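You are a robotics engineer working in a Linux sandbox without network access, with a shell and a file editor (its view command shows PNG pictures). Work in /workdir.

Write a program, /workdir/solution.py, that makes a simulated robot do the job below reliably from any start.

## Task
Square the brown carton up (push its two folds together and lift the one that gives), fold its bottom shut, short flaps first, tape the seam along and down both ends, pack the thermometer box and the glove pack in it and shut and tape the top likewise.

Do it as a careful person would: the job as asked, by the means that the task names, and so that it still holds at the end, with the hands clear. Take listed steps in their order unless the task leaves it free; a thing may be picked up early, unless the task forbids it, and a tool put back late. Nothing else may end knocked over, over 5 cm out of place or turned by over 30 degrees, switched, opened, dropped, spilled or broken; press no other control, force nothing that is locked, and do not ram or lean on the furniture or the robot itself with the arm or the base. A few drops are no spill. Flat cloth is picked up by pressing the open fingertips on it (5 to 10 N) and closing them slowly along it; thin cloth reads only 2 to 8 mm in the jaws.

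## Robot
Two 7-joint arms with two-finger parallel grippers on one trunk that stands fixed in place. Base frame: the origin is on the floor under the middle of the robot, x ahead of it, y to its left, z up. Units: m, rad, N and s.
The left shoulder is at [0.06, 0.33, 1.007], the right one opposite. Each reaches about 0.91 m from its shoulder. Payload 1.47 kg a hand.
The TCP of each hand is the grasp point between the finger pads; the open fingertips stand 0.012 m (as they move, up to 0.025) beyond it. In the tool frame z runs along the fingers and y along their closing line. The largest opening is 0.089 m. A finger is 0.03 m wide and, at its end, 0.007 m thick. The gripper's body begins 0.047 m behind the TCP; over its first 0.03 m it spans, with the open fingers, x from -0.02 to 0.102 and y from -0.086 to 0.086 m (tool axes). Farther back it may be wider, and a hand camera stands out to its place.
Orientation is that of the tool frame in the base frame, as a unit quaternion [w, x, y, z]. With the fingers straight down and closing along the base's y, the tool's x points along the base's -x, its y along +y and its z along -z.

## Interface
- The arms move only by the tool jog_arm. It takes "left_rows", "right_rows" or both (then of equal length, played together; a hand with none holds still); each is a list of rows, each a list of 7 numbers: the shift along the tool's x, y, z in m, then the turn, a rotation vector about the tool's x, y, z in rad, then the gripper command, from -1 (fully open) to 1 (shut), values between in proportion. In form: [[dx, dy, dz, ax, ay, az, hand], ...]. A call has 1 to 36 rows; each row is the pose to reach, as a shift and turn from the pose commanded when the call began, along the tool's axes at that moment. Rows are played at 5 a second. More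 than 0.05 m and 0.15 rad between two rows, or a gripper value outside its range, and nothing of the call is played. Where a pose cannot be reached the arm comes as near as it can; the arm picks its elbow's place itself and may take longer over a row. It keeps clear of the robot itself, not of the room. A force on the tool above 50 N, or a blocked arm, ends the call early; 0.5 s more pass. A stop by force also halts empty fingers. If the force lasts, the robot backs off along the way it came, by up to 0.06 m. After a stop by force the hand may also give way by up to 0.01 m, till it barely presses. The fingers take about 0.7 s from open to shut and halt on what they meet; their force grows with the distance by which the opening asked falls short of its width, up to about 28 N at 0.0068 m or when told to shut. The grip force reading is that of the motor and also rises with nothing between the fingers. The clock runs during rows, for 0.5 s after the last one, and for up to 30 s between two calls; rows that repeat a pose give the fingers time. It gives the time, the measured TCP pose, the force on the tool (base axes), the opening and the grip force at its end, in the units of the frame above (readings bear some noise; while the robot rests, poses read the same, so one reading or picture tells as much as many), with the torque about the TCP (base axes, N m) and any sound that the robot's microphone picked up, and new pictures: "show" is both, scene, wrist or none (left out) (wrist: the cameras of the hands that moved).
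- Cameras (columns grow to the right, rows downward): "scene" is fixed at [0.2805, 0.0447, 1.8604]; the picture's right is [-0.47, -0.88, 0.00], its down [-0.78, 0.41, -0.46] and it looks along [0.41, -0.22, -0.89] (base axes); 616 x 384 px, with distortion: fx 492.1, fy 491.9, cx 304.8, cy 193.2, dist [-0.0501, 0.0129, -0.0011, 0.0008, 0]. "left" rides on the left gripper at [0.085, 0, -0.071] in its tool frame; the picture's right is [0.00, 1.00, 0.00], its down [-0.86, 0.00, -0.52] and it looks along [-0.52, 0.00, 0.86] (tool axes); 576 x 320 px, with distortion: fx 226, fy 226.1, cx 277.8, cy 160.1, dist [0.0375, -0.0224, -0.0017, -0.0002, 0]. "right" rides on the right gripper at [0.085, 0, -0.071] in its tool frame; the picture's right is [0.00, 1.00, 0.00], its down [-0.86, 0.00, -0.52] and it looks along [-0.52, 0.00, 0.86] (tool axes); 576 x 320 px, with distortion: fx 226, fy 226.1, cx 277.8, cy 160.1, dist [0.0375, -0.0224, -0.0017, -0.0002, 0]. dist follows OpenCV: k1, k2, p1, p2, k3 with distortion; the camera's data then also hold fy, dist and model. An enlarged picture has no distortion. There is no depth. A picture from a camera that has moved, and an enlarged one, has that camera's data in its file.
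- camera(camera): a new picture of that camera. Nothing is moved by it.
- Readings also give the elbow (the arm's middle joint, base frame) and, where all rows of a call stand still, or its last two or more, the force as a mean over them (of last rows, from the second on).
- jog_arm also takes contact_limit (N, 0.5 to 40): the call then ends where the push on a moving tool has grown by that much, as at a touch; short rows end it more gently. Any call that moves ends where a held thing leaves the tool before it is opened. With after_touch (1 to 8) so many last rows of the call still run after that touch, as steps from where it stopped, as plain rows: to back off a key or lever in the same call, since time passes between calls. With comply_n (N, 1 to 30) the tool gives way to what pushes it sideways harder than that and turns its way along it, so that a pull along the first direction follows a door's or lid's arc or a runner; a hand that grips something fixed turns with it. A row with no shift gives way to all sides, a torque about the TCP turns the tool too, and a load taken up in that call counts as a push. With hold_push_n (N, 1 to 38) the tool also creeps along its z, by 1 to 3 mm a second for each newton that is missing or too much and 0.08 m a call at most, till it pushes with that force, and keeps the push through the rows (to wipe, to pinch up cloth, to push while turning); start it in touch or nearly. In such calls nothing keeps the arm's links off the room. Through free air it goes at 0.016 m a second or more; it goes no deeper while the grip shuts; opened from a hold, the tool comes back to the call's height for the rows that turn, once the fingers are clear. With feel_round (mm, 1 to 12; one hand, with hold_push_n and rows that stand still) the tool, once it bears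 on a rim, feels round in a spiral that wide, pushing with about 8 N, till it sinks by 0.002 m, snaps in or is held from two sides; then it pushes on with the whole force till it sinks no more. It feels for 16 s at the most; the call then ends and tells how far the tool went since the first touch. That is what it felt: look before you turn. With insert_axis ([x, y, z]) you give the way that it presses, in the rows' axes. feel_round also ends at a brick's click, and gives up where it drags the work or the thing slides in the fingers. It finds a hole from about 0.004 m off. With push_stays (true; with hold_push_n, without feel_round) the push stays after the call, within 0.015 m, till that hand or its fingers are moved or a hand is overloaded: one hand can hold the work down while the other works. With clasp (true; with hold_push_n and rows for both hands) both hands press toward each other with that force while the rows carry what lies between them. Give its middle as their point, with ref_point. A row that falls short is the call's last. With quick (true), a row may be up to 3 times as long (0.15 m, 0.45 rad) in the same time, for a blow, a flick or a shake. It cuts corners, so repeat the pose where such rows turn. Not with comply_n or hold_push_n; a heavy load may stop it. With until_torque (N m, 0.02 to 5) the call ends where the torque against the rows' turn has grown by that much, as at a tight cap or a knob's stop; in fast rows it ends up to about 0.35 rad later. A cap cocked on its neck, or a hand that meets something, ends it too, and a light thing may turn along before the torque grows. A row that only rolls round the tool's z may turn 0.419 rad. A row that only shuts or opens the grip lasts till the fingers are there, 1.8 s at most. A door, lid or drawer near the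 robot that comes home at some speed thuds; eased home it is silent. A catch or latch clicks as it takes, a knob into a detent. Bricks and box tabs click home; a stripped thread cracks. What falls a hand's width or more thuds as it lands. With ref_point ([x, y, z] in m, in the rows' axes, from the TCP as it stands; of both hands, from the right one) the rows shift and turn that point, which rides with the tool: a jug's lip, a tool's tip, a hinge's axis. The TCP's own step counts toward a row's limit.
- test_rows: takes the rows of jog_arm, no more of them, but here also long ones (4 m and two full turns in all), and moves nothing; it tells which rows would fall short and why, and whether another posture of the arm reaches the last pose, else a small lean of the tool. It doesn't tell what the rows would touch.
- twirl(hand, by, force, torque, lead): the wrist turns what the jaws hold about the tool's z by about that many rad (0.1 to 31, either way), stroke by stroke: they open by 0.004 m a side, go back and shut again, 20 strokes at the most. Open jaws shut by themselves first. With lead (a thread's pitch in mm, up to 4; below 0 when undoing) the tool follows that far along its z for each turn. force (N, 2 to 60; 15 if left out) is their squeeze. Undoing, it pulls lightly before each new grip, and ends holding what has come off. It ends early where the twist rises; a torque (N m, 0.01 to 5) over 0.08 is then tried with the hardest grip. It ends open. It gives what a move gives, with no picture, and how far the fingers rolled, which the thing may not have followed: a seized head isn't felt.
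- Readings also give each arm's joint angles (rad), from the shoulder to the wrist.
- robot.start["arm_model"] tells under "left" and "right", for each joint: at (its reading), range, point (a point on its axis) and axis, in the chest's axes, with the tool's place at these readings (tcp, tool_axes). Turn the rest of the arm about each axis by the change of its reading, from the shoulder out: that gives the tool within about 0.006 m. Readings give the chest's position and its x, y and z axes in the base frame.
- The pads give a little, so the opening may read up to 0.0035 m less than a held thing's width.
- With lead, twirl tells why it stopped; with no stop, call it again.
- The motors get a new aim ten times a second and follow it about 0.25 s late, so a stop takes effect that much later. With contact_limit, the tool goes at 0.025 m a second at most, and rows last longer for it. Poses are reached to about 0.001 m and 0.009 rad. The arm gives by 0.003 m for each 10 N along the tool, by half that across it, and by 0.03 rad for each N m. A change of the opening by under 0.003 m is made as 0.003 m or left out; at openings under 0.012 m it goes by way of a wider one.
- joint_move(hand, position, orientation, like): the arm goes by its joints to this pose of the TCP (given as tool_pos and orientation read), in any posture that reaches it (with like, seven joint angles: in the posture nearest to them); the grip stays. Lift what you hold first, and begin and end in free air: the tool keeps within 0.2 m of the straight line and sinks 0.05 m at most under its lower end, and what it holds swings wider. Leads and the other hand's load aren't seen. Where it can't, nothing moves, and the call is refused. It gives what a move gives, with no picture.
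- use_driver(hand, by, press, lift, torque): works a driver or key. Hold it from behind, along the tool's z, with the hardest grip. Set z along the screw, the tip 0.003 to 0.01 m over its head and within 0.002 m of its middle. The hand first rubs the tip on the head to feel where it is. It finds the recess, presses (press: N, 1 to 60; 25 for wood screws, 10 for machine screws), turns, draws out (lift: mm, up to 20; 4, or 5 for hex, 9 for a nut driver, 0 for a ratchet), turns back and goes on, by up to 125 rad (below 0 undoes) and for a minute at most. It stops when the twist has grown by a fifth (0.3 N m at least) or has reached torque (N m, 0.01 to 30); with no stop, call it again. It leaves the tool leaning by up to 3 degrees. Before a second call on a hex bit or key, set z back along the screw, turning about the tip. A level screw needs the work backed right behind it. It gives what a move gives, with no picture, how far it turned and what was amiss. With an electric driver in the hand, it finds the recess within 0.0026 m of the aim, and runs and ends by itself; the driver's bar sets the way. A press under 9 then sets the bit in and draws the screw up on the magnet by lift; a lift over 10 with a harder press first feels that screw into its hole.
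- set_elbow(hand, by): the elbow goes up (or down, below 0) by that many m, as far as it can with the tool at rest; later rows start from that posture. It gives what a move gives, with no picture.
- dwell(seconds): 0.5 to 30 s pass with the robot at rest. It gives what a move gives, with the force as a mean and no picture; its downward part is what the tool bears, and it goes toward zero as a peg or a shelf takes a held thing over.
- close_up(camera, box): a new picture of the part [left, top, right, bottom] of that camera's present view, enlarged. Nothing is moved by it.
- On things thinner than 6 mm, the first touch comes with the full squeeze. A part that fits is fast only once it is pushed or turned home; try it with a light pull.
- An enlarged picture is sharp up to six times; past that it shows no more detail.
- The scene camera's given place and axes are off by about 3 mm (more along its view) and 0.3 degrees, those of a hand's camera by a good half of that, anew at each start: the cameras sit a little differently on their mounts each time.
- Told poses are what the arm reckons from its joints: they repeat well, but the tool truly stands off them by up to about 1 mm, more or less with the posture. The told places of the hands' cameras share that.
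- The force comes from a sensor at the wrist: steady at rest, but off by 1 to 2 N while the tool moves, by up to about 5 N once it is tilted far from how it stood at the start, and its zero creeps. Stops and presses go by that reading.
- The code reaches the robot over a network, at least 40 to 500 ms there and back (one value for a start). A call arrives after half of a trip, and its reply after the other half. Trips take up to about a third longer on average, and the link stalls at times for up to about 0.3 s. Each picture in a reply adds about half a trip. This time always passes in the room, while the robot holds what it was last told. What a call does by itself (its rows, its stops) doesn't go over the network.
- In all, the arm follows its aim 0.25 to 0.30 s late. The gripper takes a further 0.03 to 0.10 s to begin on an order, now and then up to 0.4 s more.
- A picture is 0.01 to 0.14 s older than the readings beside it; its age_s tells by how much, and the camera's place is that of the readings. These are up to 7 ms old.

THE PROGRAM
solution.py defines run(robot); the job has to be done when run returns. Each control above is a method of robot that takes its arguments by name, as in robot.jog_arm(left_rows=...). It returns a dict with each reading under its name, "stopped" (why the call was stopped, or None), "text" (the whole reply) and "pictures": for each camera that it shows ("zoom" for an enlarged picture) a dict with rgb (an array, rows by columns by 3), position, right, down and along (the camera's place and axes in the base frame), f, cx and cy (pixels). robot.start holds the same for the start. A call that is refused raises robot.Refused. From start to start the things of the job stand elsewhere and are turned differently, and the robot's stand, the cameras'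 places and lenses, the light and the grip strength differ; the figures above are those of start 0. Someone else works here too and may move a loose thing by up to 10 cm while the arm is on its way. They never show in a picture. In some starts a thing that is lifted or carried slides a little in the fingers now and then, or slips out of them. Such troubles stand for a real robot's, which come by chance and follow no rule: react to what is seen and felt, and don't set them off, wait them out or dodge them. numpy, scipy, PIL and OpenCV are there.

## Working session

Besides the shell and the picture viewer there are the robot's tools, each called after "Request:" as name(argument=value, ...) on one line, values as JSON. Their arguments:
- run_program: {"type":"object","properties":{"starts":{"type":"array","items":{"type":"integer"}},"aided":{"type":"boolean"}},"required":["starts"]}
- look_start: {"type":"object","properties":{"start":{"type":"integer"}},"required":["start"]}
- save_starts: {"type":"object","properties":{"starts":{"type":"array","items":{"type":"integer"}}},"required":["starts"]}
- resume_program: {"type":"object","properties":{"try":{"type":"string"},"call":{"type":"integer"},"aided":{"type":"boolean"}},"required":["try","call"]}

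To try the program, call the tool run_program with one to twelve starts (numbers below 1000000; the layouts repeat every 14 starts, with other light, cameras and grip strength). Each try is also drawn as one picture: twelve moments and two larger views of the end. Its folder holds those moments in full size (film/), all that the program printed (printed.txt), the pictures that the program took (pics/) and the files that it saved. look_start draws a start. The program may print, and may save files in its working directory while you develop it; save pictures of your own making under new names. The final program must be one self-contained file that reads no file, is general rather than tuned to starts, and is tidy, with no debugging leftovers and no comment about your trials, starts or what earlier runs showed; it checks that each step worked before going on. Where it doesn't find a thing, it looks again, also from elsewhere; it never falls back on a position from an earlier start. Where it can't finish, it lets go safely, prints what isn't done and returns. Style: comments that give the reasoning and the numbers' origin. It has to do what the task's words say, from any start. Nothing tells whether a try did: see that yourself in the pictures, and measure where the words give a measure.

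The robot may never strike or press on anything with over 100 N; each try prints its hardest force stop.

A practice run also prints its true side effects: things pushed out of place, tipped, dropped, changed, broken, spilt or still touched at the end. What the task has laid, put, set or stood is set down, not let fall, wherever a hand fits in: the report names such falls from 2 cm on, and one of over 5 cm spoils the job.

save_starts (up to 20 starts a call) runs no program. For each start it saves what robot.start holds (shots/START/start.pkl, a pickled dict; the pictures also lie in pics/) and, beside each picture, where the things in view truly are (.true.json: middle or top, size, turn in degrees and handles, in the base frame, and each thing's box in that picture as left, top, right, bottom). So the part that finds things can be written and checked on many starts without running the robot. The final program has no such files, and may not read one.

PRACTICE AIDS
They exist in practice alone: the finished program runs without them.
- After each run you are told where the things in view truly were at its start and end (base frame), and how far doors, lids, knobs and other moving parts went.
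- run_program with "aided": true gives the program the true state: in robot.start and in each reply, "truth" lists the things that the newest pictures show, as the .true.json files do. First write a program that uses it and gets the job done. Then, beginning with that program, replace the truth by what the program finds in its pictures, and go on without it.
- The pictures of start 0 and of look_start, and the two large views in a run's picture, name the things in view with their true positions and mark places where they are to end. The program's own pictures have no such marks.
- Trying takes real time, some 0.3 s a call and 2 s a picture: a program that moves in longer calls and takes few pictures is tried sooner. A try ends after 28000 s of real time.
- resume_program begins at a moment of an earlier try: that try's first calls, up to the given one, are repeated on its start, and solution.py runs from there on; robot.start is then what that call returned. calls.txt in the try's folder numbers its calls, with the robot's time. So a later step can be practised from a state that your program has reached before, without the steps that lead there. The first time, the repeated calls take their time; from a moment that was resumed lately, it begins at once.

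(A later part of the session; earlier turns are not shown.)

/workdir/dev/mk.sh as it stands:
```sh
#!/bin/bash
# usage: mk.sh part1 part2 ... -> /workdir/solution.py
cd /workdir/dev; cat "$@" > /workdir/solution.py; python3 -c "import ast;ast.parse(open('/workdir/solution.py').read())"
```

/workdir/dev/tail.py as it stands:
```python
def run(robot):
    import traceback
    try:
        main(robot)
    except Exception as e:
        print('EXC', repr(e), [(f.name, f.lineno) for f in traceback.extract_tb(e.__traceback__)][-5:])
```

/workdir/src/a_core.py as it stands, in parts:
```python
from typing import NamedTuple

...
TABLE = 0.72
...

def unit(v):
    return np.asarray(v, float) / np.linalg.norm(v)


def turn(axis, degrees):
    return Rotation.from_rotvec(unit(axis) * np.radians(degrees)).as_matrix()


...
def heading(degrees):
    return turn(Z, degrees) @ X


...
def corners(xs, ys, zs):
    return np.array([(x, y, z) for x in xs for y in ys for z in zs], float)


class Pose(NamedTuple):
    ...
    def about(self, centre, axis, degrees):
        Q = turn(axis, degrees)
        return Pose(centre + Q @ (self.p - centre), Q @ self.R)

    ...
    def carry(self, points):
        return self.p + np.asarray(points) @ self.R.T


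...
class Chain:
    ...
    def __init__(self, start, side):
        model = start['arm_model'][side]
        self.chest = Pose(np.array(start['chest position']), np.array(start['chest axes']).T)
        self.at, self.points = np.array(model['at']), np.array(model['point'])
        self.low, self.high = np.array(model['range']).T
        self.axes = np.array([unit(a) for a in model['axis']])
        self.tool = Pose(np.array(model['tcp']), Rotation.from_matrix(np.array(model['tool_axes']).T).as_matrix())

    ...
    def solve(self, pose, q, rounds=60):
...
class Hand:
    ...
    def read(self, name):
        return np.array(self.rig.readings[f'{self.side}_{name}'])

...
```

```bash
cd /workdir/src; cp b_things.py old_b_things.py; cp d_job.py old_d_job.py; cat > b_things.py <<'E'


# ------------------------------------------------------------------------------------------------------------
# The things
# ------------------------------------------------------------------------------------------------------------

# The carton's measures: long and short wall from crease to crease, wall height, flap length, card thickness.
LENGTH, WIDTH, WALL, FLAP, CARD = 0.2135, 0.1435, 0.101, 0.07, 0.0035
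# Its three attitudes, each named by the height of the face that is shut next: none when it lies on a long wall,
# flap + wall + card when it stands on its open top flaps, wall + card above and below when it stands on its bottom.
LYING, BOTTOM_UP, UPRIGHT = 0.0, 0.1745, 0.106
UNFOLDED, FOLDED = (0, 0, 0, 0), (90, 90, 90, 90)


def slab(a, b, reach):
    """The corners of a piece of card that has the edge a-b and extends from it by the vector reach."""
    half = unit(np.cross(b - a, reach)) * CARD / 2
    return np.array([point + side for point in (a, b, a + reach, b + reach) for side in (half, -half)])


class Carton(NamedTuple):
    """The carton. s runs along its long walls, n is level and a quarter turn to the left of s.

    Standing, s points toward the robot's left shoulder: the near end is at +s, the far end at -s, the left
    wall at -n and the right wall at +n. Lying, s points to the right and the bottom flaps face the robot.
    """
    centre: np.ndarray  # the point of the table under the middle of the four walls
    yaw: float  # heading of s
    deck: float
    skew: float = 90.0  # angle from the long to the short walls: 2 when flat, 90 when square
    flaps: tuple = UNFOLDED  # inward bends of the upper flaps: left, near, right, far

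    @property
    def s(self):
        return heading(self.yaw)

    @property
    def n(self):
        return heading(self.yaw + 90)

    @property
    def body(self):
        """The middle of the four walls, with axes along the long walls, across them and toward the upper flaps."""
        if self.deck == LYING:
            return Pose(self.centre + (WIDTH * sin(self.skew) + CARD) / 2 * Z, np.column_stack([self.s, Z, -self.n]))
        return Pose(self.centre + (self.deck - CARD - WALL / 2) * Z, turn(Z, self.yaw))

    def at(self, s, n, z):
        """A point given from the middle of the deck."""
        return self.centre + s * self.s + n * self.n + (self.deck + z) * Z

    def parts(self):
        across = WIDTH / 2 * heading(self.skew)
        creases = [a * LENGTH / 2 * X + b * across for a, b in ((-1, -1), (1, -1), (1, 1), (-1, 1))]
        pieces = []
        for k, bend in enumerate(self.flaps):
            a, b = creases[k], creases[(k + 1) % 4]
            inward = unit(np.cross(Z, b - a))
            hinge = (WALL / 2 - CARD * (k % 2)) * Z  # the short flaps hinge one card lower, to lie under the long ones
            pieces += [slab(a - WALL / 2 * Z, b - WALL / 2 * Z, WALL * Z),
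                       slab(a + hinge, b + hinge, FLAP * (cos(bend) * Z + sin(bend) * inward)),
                       slab(a - hinge, b - hinge, FLAP * (inward if self.deck == UPRIGHT else -Z))]
        return self.body.carry(pieces)

    def near(self, points, margin):
        """Whether any of the points comes within margin of the box around the carton."""
        axes = turn(Z, self.yaw)
        own, others = self.parts().reshape(-1, 3) @ axes, points @ axes
        return np.any(np.all((others > own.min(axis=0) - margin) & (others < own.max(axis=0) + margin), axis=1))


class Pack(NamedTuple):
    """A box to be packed. Its sides and the right half of its top bear its colour, the left half is white."""
    name: str
    colour: str
    length: float
    width: float
    height: float

    def parts(self, lies, eye):
        """The coloured faces that show from the point eye, if the middle of the pack's underside has the pose lies."""
        xs, ys, zs = (-self.length / 2, self.length / 2), (-self.width / 2, self.width / 2), (0, self.height)
        eye = (eye - lies.p) @ lies.R
        faces = [corners(xs, (ys[0], 0), zs[1:])]
        faces += [corners([x], ys, zs) for x in xs if eye[0] / x > 1]
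        faces += [corners(xs, [y], zs) for y in ys if eye[1] / y > 1]
        return lies.carry(faces)


PACKS = (Pack('thermometer box', 'teal', 0.17, 0.056, 0.04), Pack('glove pack', 'purple', 0.16, 0.054, 0.038))


def disc(x, y, z, radius):
    return np.array([(x + radius * cos(a), y + radius * sin(a), z) for a in range(0, 360, 10)])


# The tape gun lies on its side. Its own frame has the origin in the handle's middle, x toward the nose, y toward
# the side of the tape roll and the blade, and z along the axes of the roll and the roller.
GUN_HEIGHT = 0.029  # of that origin over the table
GUN_RED_PARTS = (corners((-0.056, 0.072), (-0.0105, 0.0105), (-0.015, 0.015)), disc(0.13, 0.027, 0.0255, 0.036))
GUN_OUTLINE = corners((-0.056, 0.13, 0.247), (-0.045, 0.081), (-0.029, 0.029))
ROLLER, ROLLER_RADIUS = np.array([0.2352, -0.0326, 0.0]), 0.012
E
cat > c_eyes.py <<'E'


# ------------------------------------------------------------------------------------------------------------
# Seeing: a thing is found by fitting the outline of its model to the outline of its colour in a picture
# ------------------------------------------------------------------------------------------------------------

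# Hue and its tolerance in degrees, and least saturation, with the table taken as white. The least saturation is
# about half the thing's own, which puts the outline in the middle of a blurred edge.
COLOURS = {'brown': (26, 12, 0.24), 'red': (0, 13, 0.3), 'teal': (188, 22, 0.17), 'purple': (260, 25, 0.15)}


def outside(shapes, pixels):
    """How far the pixels lie outside the union of some convex shapes (negative inside)."""
    distance = np.full(len(pixels), np.inf)
    for shape in shapes:
        hull = shape[cv2.convexHull(shape.astype(np.float32), returnPoints=False).ravel()]
        normals = (np.roll(hull, -1, axis=0) - hull)[:, ::-1] * [1, -1]
        normals /= np.linalg.norm(normals, axis=1, keepdims=True) + 1e-9
        distance = np.minimum(distance, (pixels @ normals.T - np.sum(hull * normals, axis=1)).max(axis=1))
    return distance


def grown(mask, pixels):
    return cv2.dilate(mask.astype(np.uint8), np.ones((2 * pixels + 1,) * 2, np.uint8)) > 0


class View:
    """A picture, freed of its distortion and its colour cast, and doubled in size so that outlines come out finer."""

    def __init__(self, picture, arms=()):
        self.eye = np.array(picture['position'])
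        self.axes = np.column_stack([picture['right'], picture['down'], picture['along']])
        lens = np.array([[picture['f'], 0, picture['cx']], [0, picture.get('fy', picture['f']), picture['cy']], [0, 0, 1]])
        self.lens = np.diag([2, 2, 1]) @ lens
        rows, columns = picture['rgb'].shape[:2]
        source = cv2.initUndistortRectifyMap(lens, np.array(picture.get('dist', np.zeros(5)), float), None, self.lens,
                                             (2 * columns, 2 * rows), cv2.CV_32FC1)
        rgb = cv2.remap(cv2.GaussianBlur(picture['rgb'].astype(np.float32), (0, 0), 0.6), *source, cv2.INTER_LINEAR)
        paleness = np.where(rgb.max(axis=2) < 250, rgb.min(axis=2), 0)
        white = rgb[paleness >= np.percentile(paleness, 88)].mean(axis=0)
        self.hue, self.saturation, self.value = cv2.split(cv2.cvtColor(rgb / (white + 1e-3), cv2.COLOR_RGB2HSV))
        # Nothing is known behind the black fingers, behind the arms and beyond the picture's edge.
        self.hidden = (self.value < 0.13) | self.drawn(arms)
        self.hidden[[0, -1]] = self.hidden[:, [0, -1]] = True

    def project(self, points):
        seen = (points - self.eye) @ self.axes @ self.lens.T
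        return seen[..., :2] / np.maximum(seen[..., 2:], 0.01)

    def on_level(self, pixels, z):
        """The points at height z that show at these pixels."""
        rays = np.column_stack([pixels, np.ones(len(pixels))]) @ np.linalg.inv(self.lens).T @ self.axes.T
        return self.eye + rays * (z - self.eye[2]) / np.minimum(rays[:, 2:], -1e-3)

    def drawn(self, parts):
        """The pixels that some convex parts cover; parts that reach behind the camera are left out."""
        mask = np.zeros(self.value.shape, np.uint8)
        for part in parts:
            if np.all((part - self.eye) @ self.axes[:, 2] > 0.02):
                cv2.fillConvexPoly(mask, cv2.convexHull(self.project(part).round().astype(np.int32)), 1)
        return mask > 0

    def coloured(self, colour):
        hue, tolerance, saturation = COLOURS[colour]
        mask = (np.abs((self.hue - hue + 180) % 360 - 180) < tolerance) & (self.saturation > saturation) & ~self.hidden
        return cv2.morphologyEx(mask.astype(np.uint8), cv2.MORPH_OPEN, np.ones((3, 3), np.uint8)) > 0

    def patch(self, colour, z, reach, around, within):
        """The largest patch of a colour whose middle, taken at height z, lies within a distance of the point around,
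        together with the patches in its reach. Gives its pixels, its middle and the heading of its long axis."""
        _, labels, stats, middles = cv2.connectedComponentsWithStats(self.coloured(colour).astype(np.uint8))
        places = self.on_level(middles, z)
        areas = stats[:, cv2.CC_STAT_AREA] * (np.linalg.norm((places - around)[:, :2], axis=1) < within)
        areas[0] = 0
        if areas.max() < 150:
            return None
        mask = ((areas > 0.06 * areas.max()) & (np.linalg.norm(places - places[areas.argmax()], axis=1) < reach))[labels]
        points = self.on_level(np.argwhere(mask)[::5, ::-1], z)
        x, y = np.linalg.eigh(np.cov(points[:, :2].T))[1][:, 1]
        return mask, points.mean(axis=0), np.degrees(np.arctan2(y, x))

    def fit(self, mask, model, guesses, spread):
        """The numbers for which model(numbers), a list of convex parts, has the mask's outline, or None.

        Starts from each guess; spread tells how far each number may plausibly lie from it.
        """
        # Slots, creases and lettering inside a patch are no outline.
        mask = cv2.morphologyEx(mask.astype(np.uint8), cv2.MORPH_CLOSE, np.ones((7, 7), np.uint8)) > 0
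        outline = np.argwhere(mask & grown(~mask, 1) & ~grown(self.hidden, 4))[:, ::-1].astype(float)
        if len(outline) < 80:
            return None
        outline = outline[::len(outline) // 400 + 1]
        spread = np.array(spread, float)
        best, fewest = None, 1.0
        for guess in guesses:
            def misses(x):  # the last unknown lets blur thicken or thin the whole patch, by about a pixel
                return outside(self.project_all(model(guess + spread * x[:-1])), outline) - x[-1]

            # Gauss-Newton steps that heed ever nearer points only, so that other things' edges drop out.
            x, unity = np.zeros(len(spread) + 1), np.eye(len(spread) + 1)
            for scale in (60, 40, 30, 20, 14, 10, 7, 5, 4, 3, 3):
                miss = misses(x)
                slopes = np.column_stack([misses(x + 0.001 * way) - miss for way in unity]) / 0.001
                weighted = slopes.T / (1 + (miss / scale) ** 2) ** 2
                x -= np.linalg.solve(weighted @ slopes + scale ** 2 * 4 * unity, weighted @ miss + scale ** 2 * 4 * x)
            strays = np.mean(1 - 1 / (1 + (misses(x) / 3) ** 2))
            if strays < fewest:
                best, fewest = guess + spread * x[:-1], strays
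        drawn = self.drawn(model(best))
        covered, spilt = np.mean(mask[drawn & ~self.hidden]) if np.any(drawn & ~self.hidden) else 0, np.mean(~grown(drawn, 3)[mask])
        self.quality = (fewest, covered, spilt)
        return best if fewest < 0.6 and covered > 0.65 and spilt < 0.15 else None

    def project_all(self, parts):
        return [self.project(part) for part in parts]

    def table_edge(self):
        """The x of the table's near edge, where the dark floor gives way to the pale top."""
        xs = np.arange(0.38, 0.66, 0.002)
        u, v = self.project(corners(xs, np.linspace(-0.6, 0.2, 41), [TABLE])).astype(np.float32).reshape(len(xs), -1, 2).T
        seen = cv2.remap(np.where(self.hidden, np.nan, self.value).astype(np.float32), u, v, cv2.INTER_NEAREST,
                         borderValue=np.nan)
        rises = np.nansum(np.clip(seen[:, 4:] - seen[:, :-4], 0, 0.3), axis=0)
        return xs[2 + rises.argmax()] if rises.max() > 2 else None

    def carton(self, like, skews=(), flaps=()):
        """The carton, taken to be in the attitude of like; skews and flaps are other shapes that it may have."""
        patch = self.patch('brown', like.body.p[2], 0.16, like.centre, 0.3)
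        if patch is None:
            return None
        mask, middle, long_axis = patch
        shapes = [like] + [like._replace(skew=skew) for skew in skews] + [like._replace(flaps=bends) for bends in flaps]
        # It is looked for both where it is expected and where the patch is, in case it has been moved.
        places = [(*like.centre[:2], like.yaw), (*middle[:2], like.yaw + (long_axis - like.yaw + 90) % 180 - 90)]

        def carton(numbers):
            return Carton(np.array([*numbers[:2], TABLE]), numbers[2], like.deck, numbers[3], tuple(numbers[4:]))

        give = (1, 0.1) if like.skew < 5 else (15, 3) if like.deck == LYING else (15, 25)
        found = self.fit(mask, lambda numbers: carton(numbers).parts(),
                         [np.array([*place, shape.skew, *shape.flaps]) for place in places for shape in shapes],
                         (0.05, 0.05, 20, give[0], *[give[1]] * 4))
        return None if found is None else carton(found)

    def pack(self, pack, floor=TABLE):
        """The pose of the middle of the pack's underside, with x pointing away from the robot."""
        patch = self.patch(pack.colour, floor + pack.height, 0.14, 0.7 * X, 0.4)
        if patch is None:
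            return None
        mask, middle, long_axis = patch

        def pose(numbers):
            return Pose(np.array([*numbers[:2], floor]), turn(Z, numbers[2]))

        def print_on(lies):  # the white half bears lettering, the table on the other side of the coloured half doesn't
            half = self.drawn([lies.carry(corners((-0.07, 0.07), (0.005, 0.022), [pack.height]))]) & ~self.hidden & ~mask
            return np.abs(cv2.Laplacian(cv2.GaussianBlur(self.value, (0, 0), 2), cv2.CV_32F))[half].sum()

        guesses = [np.array([*(middle + pack.width / 4 * heading(yaw + 90))[:2], yaw]) for yaw in (long_axis, long_axis + 180)]
        fits = [self.fit(mask, lambda numbers: pack.parts(pose(numbers), self.eye), [guess], (0.03, 0.03, 15)) for guess in guesses]
        lies = max((pose(found) for found in fits if found is not None), key=print_on, default=None)
        return None if lies is None else lies if lies.R[0, 0] > 0 else lies.about(lies.p, Z, 180)

    def gun(self):
        """The pose of the tape gun on the table."""
        patch = self.patch('red', TABLE + 0.05, 0.2, np.array([0.7, -0.55, 0]), 0.35)
        if patch is None:
            return None
        mask, middle, long_axis = patch

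        def pose(numbers):
            return Pose(np.array([*numbers[:2], TABLE + GUN_HEIGHT]), turn(Z, numbers[2]))

        # The red parts' middle lies 0.08 ahead of the handle's, and their long axis 12 degrees left of it.
        found = self.fit(mask, lambda numbers: [pose(numbers).carry(part) for part in GUN_RED_PARTS],
                         [np.array([*(middle - 0.08 * heading(a))[:2], a - 12]) for a in (long_axis, long_axis + 180)],
                         (0.03, 0.03, 15))
        return None if found is None else pose(found)

    def held_gun(self, tool, grip):
        """The tool's pose in the frame of the gun that it holds, which may have sagged or slid from the pose grip."""
        def grip_now(numbers):
            return (grip + numbers[:3]).about(grip.p + numbers[:3], Y, numbers[3])

        def parts(numbers):
            now = grip_now(numbers)
            return [tool.carry((part - now.p) @ now.R) for part in GUN_RED_PARTS]

        mask = self.coloured('red') & grown(self.drawn(parts(np.zeros(4))), 80)
        found = self.fit(mask, parts, [np.zeros(4)], (0.01, 0.002, 0.006, 6))
        return None if found is None else grip_now(found)
E
python3 - <<'E'
p='/workdir/src/a_core.py'; t=open(p).read()
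t=t.replace("def unit(v):","def sin(degrees):\n    return math.sin(math.radians(degrees))\n\n\ndef cos(degrees):\n    return math.cos(math.radians(degrees))\n\n\ndef unit(v):").replace("from typing","import math\nfrom typing")
t=t.replace("    return turn(Z, degrees) @ X\n","    return np.array([cos(degrees), sin(degrees), 0.0])\n")
open(p,'w').write(t)
E
cat > ../dev/v.py <<'E'
import pickle, json, glob, time, sys
for f in ('a_core','b_things','c_eyes'): exec(open(f'/workdir/src/{f}.py').read())
np.set_printoptions(precision=3, suppress=True, linewidth=170)
def load(i): return pickle.load(open(f'/workdir/shots/{i}/start.pkl','rb'))
def lp(path):
    d=json.load(open(path[:-4]+'.json')); d={k:(np.array(v) if isinstance(v,list) else v) for k,v in d.items()}
    d['rgb']=cv2.imread(path)[:,:,::-1].copy(); return d
def tr(i,cam='scene'):
    d=json.load(open(f'/workdir/shots/{i}/pics/000_{cam}.true.json')); return {t['name']:t for t in (d if isinstance(d,list) else d.get('things',d))}
def yaw_of(P): return np.degrees(np.arctan2(P.R[1,0],P.R[0,0]))
def show(v,parts=(),colour=None):
    im=(np.clip(cv2.cvtColor(cv2.merge([v.hue,v.saturation,v.value]),cv2.COLOR_HSV2BGR),0,1)*255).astype(np.uint8)
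    if colour: m=v.coloured(colour); im[m&grown(~m,1)]=(0,255,255)
    im[v.hidden&grown(~v.hidden,1)]=(255,0,0)
    d=v.drawn(parts); im[d&grown(~d,1)]=(0,255,0); return im
def sheet(ims,cols,sc=0.5):
    ims=[cv2.resize(i,None,fx=sc,fy=sc,interpolation=cv2.INTER_AREA) for i in ims]; H=max(i.shape[0] for i in ims); W=max(i.shape[1] for i in ims)
    out=np.zeros((H*-(-len(ims)//cols),W*cols,3),np.uint8)
    for k,i in enumerate(ims): out[k//cols*H:k//cols*H+i.shape[0],k%cols*W:k%cols*W+i.shape[1]]=i
    cv2.imwrite('/workdir/tmp/a.png',out)
E
cd ..; python3 - <<'E'
exec(open('dev/v.py').read())
like=Carton(np.array([0.65,-0.25,TABLE]),-90,LYING,2)
for i in range(14):
    t0=time.time(); v=View(load(i)['pictures']['scene']); T=tr(i); out=f'{i:2d} e={v.table_edge()or 0:.3f}'
    c=v.carton(like); q=np.round(v.quality,2); t=T.get('brown carton')
    if c: F=c.centre-0.0717*c.s; out+=f' C {F[:2]} {c.yaw:.0f}'+(f" err {np.round(1000*(F-t['centre'])[:2])} {c.yaw-t['yaw']:.1f}" if t else '')+f' {q}'
    else: out+=f' C none {q}'
    for p in PACKS:
        P=v.pack(p); t=T[p.name]; out+=' | '+(f"{np.round(1000*(P.p-t['centre'])[:2])} {yaw_of(P)-t['yaw']:.1f}" if P else f'none {np.round(v.quality,2)}')
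    G=v.gun(); out+=' | G '+(f'{G.p[:2]} {yaw_of(G):.0f}' if G else 'none')+f' {np.round(v.quality,2)}'
    print(out, f'{time.time()-t0:.1f}s')
E
```

```text
 0 e=0.482 C [ 0.672 -0.214] -106 [0.24 0.96 0.  ] | [-12.  12.] -0.2 | [-12.   9.] -0.1 | G [ 0.727 -0.585] -5 [0.06 0.89 0.  ] 0.8s
 1 e=0.486 C [ 0.664 -0.221] -78 err [-3. -3.] -0.1 [0.24 0.95 0.  ] | [-9. -3.] 0.1 | [-8. -3.] -0.2 | G [ 0.714 -0.614] 32 [0.06 0.91 0.  ] 0.7s
 2 e=0.488 C [ 0.616 -0.15 ] -92 [0.31 0.91 0.  ] | [-4.  5.] 0.2 | [-4.  3.] 0.2 | G none [0.63 0.17 0.41] 0.7s
 3 e=0.492 C [ 0.705 -0.21 ] -117 err [ 4. -7.] 0.1 [0.35 0.79 0.  ] | [-4. -3.] -0.1 | [ 0. -2.] 0.1 | G none [0.61 0.23 0.32] 0.7s
 4 e=0.486 C [ 0.687 -0.14 ] -87 err [0. 7.] -0.3 [0.23 0.97 0.  ] | none [0.33 0.64 0.  ] | [1. 7.] 0.9 | G [ 0.693 -0.549] 12 [0.07 0.93 0.  ] 0.8s
 5 e=0.536 C [ 0.639 -0.153] -77 err [-2.  1.] 0.3 [0.27 0.97 0.  ] | [-3. -5.] 3.5 | [-5. -6.] -8.1 | G [ 0.657 -0.674] 22 [0.07 0.95 0.  ] 0.7s
 6 e=0.490 C [ 0.618 -0.156] -89 err [0. 5.] 0.5 [0.21 0.95 0.  ] | [-3.  0.] 0.8 | [-4. -1.] 0.9 | G [ 0.638 -0.667] 21 [0.06 0.9  0.  ] 0.8s
 7 e=0.496 C [ 0.677 -0.135] -87 err [7. 4.] -0.3 [0.25 0.96 0.  ] | [ 2. -3.] -0.5 | none [0.1  0.61 0.  ] | G [ 0.65  -0.572] 11 [0.08 0.94 0.  ] 0.8s
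 8 e=0.490 C [ 0.684 -0.148] -102 err [-2.  7.] 0.1 [0.23 0.96 0.  ] | [-4.  6.] 0.7 | [-2.  4.] 1.6 | G [ 0.639 -0.565] -4 [0.05 0.93 0.  ] 0.8s
 9 e=0.536 C [ 0.66  -0.177] -70 err [-0.  6.] 0.0 [0.28 0.9  0.  ] | [-2.  5.] 0.2 | [1. 4.] 1.2 | G none [0.32 0.15 0.  ] 0.9s
10 e=0.490 C [ 0.607 -0.162] -90 err [ 3. -2.] 0.2 [0.39 0.74 0.  ] | [2. 3.] 0.5 | none [0.13 0.63 0.  ] | G [ 0.751 -0.651] 15 [0.05 0.92 0.  ] 0.7s
11 e=0.484 C [ 0.687 -0.165] -86 [0.25 0.97 0.  ] | [-5.  8.] 0.1 | [-8.  9.] -0.4 | G [ 0.629 -0.609] -5 [0.06 0.93 0.  ] 0.8s
12 e=0.494 C [ 0.675 -0.173] -89 err [2. 4.] 0.2 [0.19 0.97 0.  ] | [3. 5.] 0.5 | [0. 3.] 0.3 | G none [0.49 0.23 0.22] 0.8s
13 e=0.538 C [ 0.662 -0.191] -70 err [1. 1.] 0.5 [0.29 0.98 0.  ] | [-1.  4.] 0.2 | [-1.  4.] 1.1 | G [ 0.686 -0.591] 19 [0.09 0.94 0.  ] 0.9s
```

```bash
cd /workdir; ls; ls src src/dev; wc -l src/*.py; cat src/mk.sh; cat src/a_core.py
```

```text
dev
pics
runs
shots
solution.py
src
start0
tmp
src:
a_core.py
b_things.py
c_eyes.py
d_job.py
mk.sh
old_b_things.py
old_d_job.py
stub.py
t1.py
t2.py
  333 src/a_core.py
  102 src/b_things.py
  191 src/c_eyes.py
  249 src/d_job.py
   34 src/old_b_things.py
  249 src/old_d_job.py
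   39 src/stub.py
   13 src/t1.py
   31 src/t2.py
 1241 total
#!/bin/bash
cd /workdir/src; cat "$@" ../dev/s6.py ../dev/tail.py > /workdir/solution.py; python3 -c "exec(open('/workdir/solution.py').read())"
import math
from typing import NamedTuple

import cv2
import numpy as np
from scipy.spatial.transform import Rotation

X, Y, Z = np.eye(3)
TABLE = 0.72
OPEN, SHUT = 0.0887, 0.0


class Trouble(Exception):
    """A step did not work."""


def sin(degrees):
    return math.sin(math.radians(degrees))


def cos(degrees):
    return math.cos(math.radians(degrees))


def unit(v):
    return np.asarray(v, float) / np.linalg.norm(v)


def turn(axis, degrees):
    return Rotation.from_rotvec(unit(axis) * np.radians(degrees)).as_matrix()


def rotvec(R):
    return cv2.Rodrigues(R)[0].ravel()


def heading(degrees):
    return np.array([cos(degrees), sin(degrees), 0.0])


def frame(z, x):
    z = unit(z)
    x = unit(x - z * (z @ x))
    return np.column_stack([x, np.cross(z, x), z])


def leaning(toward, degrees, camera):
    a = np.radians(degrees)
    return frame(-Z * np.cos(a) - unit(toward) * np.sin(a), camera)


def corners(xs, ys, zs):
    return np.array([(x, y, z) for x in xs for y in ys for z in zs], float)


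class Pose(NamedTuple):
    p: np.ndarray
    R: np.ndarray

    def __add__(self, shift):
        return Pose(self.p + shift, self.R)

    def __sub__(self, shift):
        return Pose(self.p - shift, self.R)

    def back(self, distance):
        return self - distance * self.R[:, 2]

    def about(self, centre, axis, degrees):
        Q = turn(axis, degrees)
        return Pose(centre + Q @ (self.p - centre), Q @ self.R)

    def toward(self, other, share):
        return Pose(self.p + share * (other.p - self.p),
                    self.R @ cv2.Rodrigues(share * rotvec(self.R.T @ other.R))[0])

    def apart(self, other):
        return np.linalg.norm(other.p - self.p), np.linalg.norm(rotvec(self.R.T @ other.R))

    def carry(self, points):
        return self.p + np.asarray(points) @ self.R.T


def put(point, R, on):
    """The tool pose with axes R that brings the tool's own point `point` to the place `on`."""
    return Pose(on - R @ np.asarray(point, float), R)


def tip(opening):
    """How far the fingertips stand beyond the TCP."""
    return float(np.interp(opening, [0, 0.03, 0.045, 0.06, 0.075, OPEN], [0.0245, 0.0245, 0.023, 0.0208, 0.017, 0.012]))


def hand_parts(opening):
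    half, end = opening / 2, tip(opening)
    knuckle = 0.064 + 0.25 * opening
    parts = [corners((-0.037, 0.037), (-0.05, 0.05), (-0.075, -0.155)),
             corners((0.08, 0.115), (-0.02, 0.02), (-0.07, -0.10)),
             corners((-0.057, -0.03), (-0.017, 0.017), (-0.083, -0.118)),
             corners((-0.04, 0.04), (-0.04, 0.04), (-0.155, -0.29))]
    for side in (-1, 1):
        parts.append(np.array([(x, side * y, z) for x in (-0.016, 0.016) for y, z in (
            (half, end), (half + 0.007, end), (half + 0.034, end - 0.06), (knuckle, -0.065), (0.0, -0.075), (half, -0.03))]))
    return parts


class Chain:
    NATURAL = np.array([0, 0.3, 0, 1.3, 0, 1.0, 0])

    def __init__(self, start, side):
        model = start['arm_model'][side]
        self.chest = Pose(np.array(start['chest position']), np.array(start['chest axes']).T)
        self.at, self.points = np.array(model['at']), np.array(model['point'])
        self.low, self.high = np.array(model['range']).T
        self.axes = np.array([unit(a) for a in model['axis']])
        self.tool = Pose(np.array(model['tcp']), Rotation.from_matrix(np.array(model['tool_axes']).T).as_matrix())

    def forward(self, q):
        shift, R = self.chest
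        points, axes = np.empty((7, 3)), np.empty((7, 3))
        for i, angle in enumerate(q - self.at):
            points[i], axes[i] = R @ self.points[i] + shift, R @ self.axes[i]
            R = R @ cv2.Rodrigues(self.axes[i] * angle)[0]
            shift = points[i] - R @ self.points[i]
        return Pose(R @ self.tool.p + shift, R @ self.tool.R), points, axes

    def solve(self, pose, q, rounds=60):
        low, high = self.low + 0.1, self.high - 0.1
        q = np.clip(q, low, high)
        for _ in range(rounds):
            now, points, axes = self.forward(q)
            miss = np.r_[pose.p - now.p, 0.25 * rotvec(pose.R @ now.R.T)]
            if miss @ miss < 1e-8:
                return q
            J = np.vstack([np.cross(axes, now.p - points).T, 0.25 * axes.T])
            for _ in range(2):
                step = J.T @ np.linalg.solve(J @ J.T + 1e-4 * np.eye(6), miss)
                stuck = ((q <= low) & (step < 0)) | ((q >= high) & (step > 0))
                if not stuck.any():
                    break
                J[:, stuck] = 0
            q = np.clip(q + step * min(1, 0.4 / (np.abs(step).max() + 1e-9)), low, high)
        return None

    def follow(self, q, poses):
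        postures, last = [], self.forward(q)[0]
        for pose in poses:
            distance, angle = last.apart(pose)
            count = int(max(distance / 0.05, angle / 0.2)) + 1
            for k in range(1, count + 1):
                new = self.solve(last.toward(pose, k / count), q, 25)
                if new is None or np.abs(new - q).max() > 0.8:
                    return None
                q = new
            postures.append(q)
            last = pose
        return np.array(postures)

    def posture(self, poses):
        seeds = self.NATURAL + np.random.default_rng(0).normal(size=(20, 7)) * [0.5, 0.3, 0.5, 0.4, 1.2, 0.6, 1.5]
        best, lowest = None, np.inf
        for seed in seeds:
            q = self.solve(poses[0], seed)
            path = None if q is None else self.follow(q, poses)
            if path is not None:
                cost = np.mean(((path - self.NATURAL) * [1, 1, 1, 0.5, 0.5, 0.5, 0.4]) ** 2)
                if cost < lowest:
                    best, lowest = q, cost
        return best


class Hand:
    def __init__(self, rig, side):
        self.rig, self.side = rig, side
        self.chain = Chain(rig.model, side)
        self.aim = self.pose
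        self.opening = SHUT if self.read('grasp_force') > 5 else self.width
        self.zero = np.zeros(3)
        self.load = np.zeros((0, 3))
        out = 1 if side == 'left' else -1
        self.home = Pose(np.array([0.36, out * 0.42, 1.08]), frame(-Z, -X))

    def read(self, name):
        return np.array(self.rig.readings[f'{self.side}_{name}'])

    @property
    def pose(self):
        w, x, y, z = self.read('orientation')
        return Pose(self.read('tool_pos'), Rotation.from_quat([x, y, z, w]).as_matrix())

    @property
    def width(self):
        return float(self.read('grip_width'))

    @property
    def joints(self):
        return self.read('joint angles')

    @property
    def force(self):
        return self.read('wrist_force') - self.zero

    def tare(self):
        self.zero = self.read('wrist_force')

    def move(self, *poses, **options):
        return self.rig.move({self: poses}, **options)

    def jaws(self, opening):
        self.opening = opening
        self.move(self.aim, rest=3)

    def touch(self, goal, force=3.0):
        """Goes slowly toward goal; tells whether it met something on the way."""
        return self.move(goal, step=0.003, contact_limit=force) is not None

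    def press(self, way, force, stiffness=1500.0, most=0.03):
        start = self.aim
        for _ in range(9):
            missing = force + self.force @ way
            if abs(missing) < 0.12 * force:
                return
            goal = self.aim + way * np.clip(missing / stiffness, -0.008, 0.008)
            if (goal.p - start.p) @ way > most:
                break
            self.move(goal, step=0.003, rest=2)
        raise Trouble(f'the {self.side} hand finds nothing firm to press on')

    def clear(self, poses):
        points = np.vstack(hand_parts(self.opening) + [self.load])
        return all(self.rig.free(pose.carry(points)) for pose in poses)

    def go(self, *poses):
        """Travels by the joints to the first pose, in a posture from which the others can be followed."""
        goal = self.chain.posture(poses)
        if goal is None:
            raise Trouble(f'a place is out of the {self.side} hand\'s reach')
        for vias in self.detours(goal):
            stops = [self.joints, *vias, goal]
            way = [self.chain.forward(a + t * (b - a))[0] for a, b in zip(stops, stops[1:]) for t in np.linspace(0.08, 0.92, 12)]
            if self.clear(way):
                try:
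                    for q in vias:
                        self.joint_move(self.chain.forward(q)[0], q)
                    return self.joint_move(poses[0], goal)
                except self.rig.robot.Refused as refusal:
                    note('refused', refusal)
        raise Trouble(f'the {self.side} hand has no free way')

    def detours(self, goal):
        yield []
        here, there = self.chain.forward(self.joints)[0], self.chain.forward(goal)[0]
        for shift in (0.08 * Z, 0.16 * Z - 0.05 * X, 0.2 * Z - 0.15 * X):
            vias = []
            for share in (0.33, 0.67):
                q = self.joints + share * (goal - self.joints)
                vias.append(self.chain.solve(Pose(here.toward(there, share).p + shift, self.chain.forward(q)[0].R), q))
            if all(q is not None for q in vias):
                yield vias
        yield [self.chain.posture([self.home])]

    def joint_move(self, pose, like):
        x, y, z, w = Rotation.from_matrix(pose.R).as_quat().tolist()
        reply = self.rig.take(self.rig.robot.joint_move(hand=self.side, position=pose.p.tolist(),
                                                        orientation=[w, x, y, z], like=like.tolist()))
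        self.aim = self.pose if reply['stopped'] else pose
        if reply['stopped']:
            raise Trouble(reply['stopped'])

    def swing(self, *poses, **options):
        """Carries a load straight to the first pose, turning the tool as the joints would."""
        start, goal = self.joints, self.chain.posture(poses)
        if goal is None:
            raise Trouble(f'a place is out of the {self.side} hand\'s reach')
        way = [Pose(self.aim.toward(poses[0], t).p, self.chain.forward(start + t * (goal - start))[0].R)
               for t in np.linspace(0, 1, 13)[1:-1]]
        return self.move(*way, poses[0], **options)


class Rig:
    def __init__(self, robot):
        self.robot, self.readings = robot, dict(robot.start)
        self.model = robot.start if 'arm_model' in robot.start else START6
        self.sounds = []
        self.in_the_way = None
        self.left, self.right = Hand(self, 'left'), Hand(self, 'right')

    def take(self, reply):
        self.readings.update(reply)
        self.sounds += (reply.get('heard') or '').replace(',', ' ').split()
        return reply

    def free(self, points):
        x, _, z = points.T
        if np.any((x > 0.44) & (z < TABLE + 0.065)) or np.any((x > 0.9) & (z < 1.02)):
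            return False
        return self.in_the_way is None or not self.in_the_way.near(points, 0.015)

    def move(self, goals, step=0.04, rest=0, **options):
        """Moves the hands together through their lists of poses."""
        rows = {hand: [] for hand in goals}
        last = {hand: hand.aim for hand in goals}
        for k in range(max(map(len, goals.values()))):
            ahead = {hand: poses[min(k, len(poses) - 1)] for hand, poses in goals.items()}
            spans = [last[hand].apart(ahead[hand]) for hand in goals]
            count = max(1, *(int(np.ceil(max(d / step, a / min(0.12, 12 * step)))) for d, a in spans))
            for hand in goals:
                rows[hand] += [last[hand].toward(ahead[hand], i / count) for i in range(1, count + 1)]
            last = ahead
        for hand in goals:
            rows[hand] += [last[hand]] * rest
        for first in range(0, count := len(rows[hand]), 36):
            parts = {hand: poses[first:first + 36] for hand, poses in rows.items()}
            reply = self.take(self.robot.jog_arm(**options, **{
                f'{hand.side}_rows': [[*(hand.aim.R.T @ (pose.p - hand.aim.p)).tolist(),
                                       *rotvec(hand.aim.R.T @ pose.R).tolist(),
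                                       max(-1.0, 1 - 2 * hand.opening / OPEN)] for pose in poses]
                for hand, poses in parts.items()}))
            short = [key for key in reply if key.startswith(('left hand', 'right hand'))]
            for hand in (self.left, self.right):
                if reply['stopped'] or any(key.startswith(hand.side) for key in short):
                    hand.aim = hand.pose
                elif hand in parts:
                    hand.aim = parts[hand][-1]
            if short:
                raise Trouble(f'{short[0]}: {reply[short[0]]}')
            if reply['stopped']:
                if 'contact_limit' not in options:
                    note('STOP', reply['stopped'])
                    if 'left the tool' not in reply['stopped']:
                        raise Trouble(reply['stopped'])
                return reply['stopped']
        return Nonels: cannot access 'src/dev': No such file or directory
```

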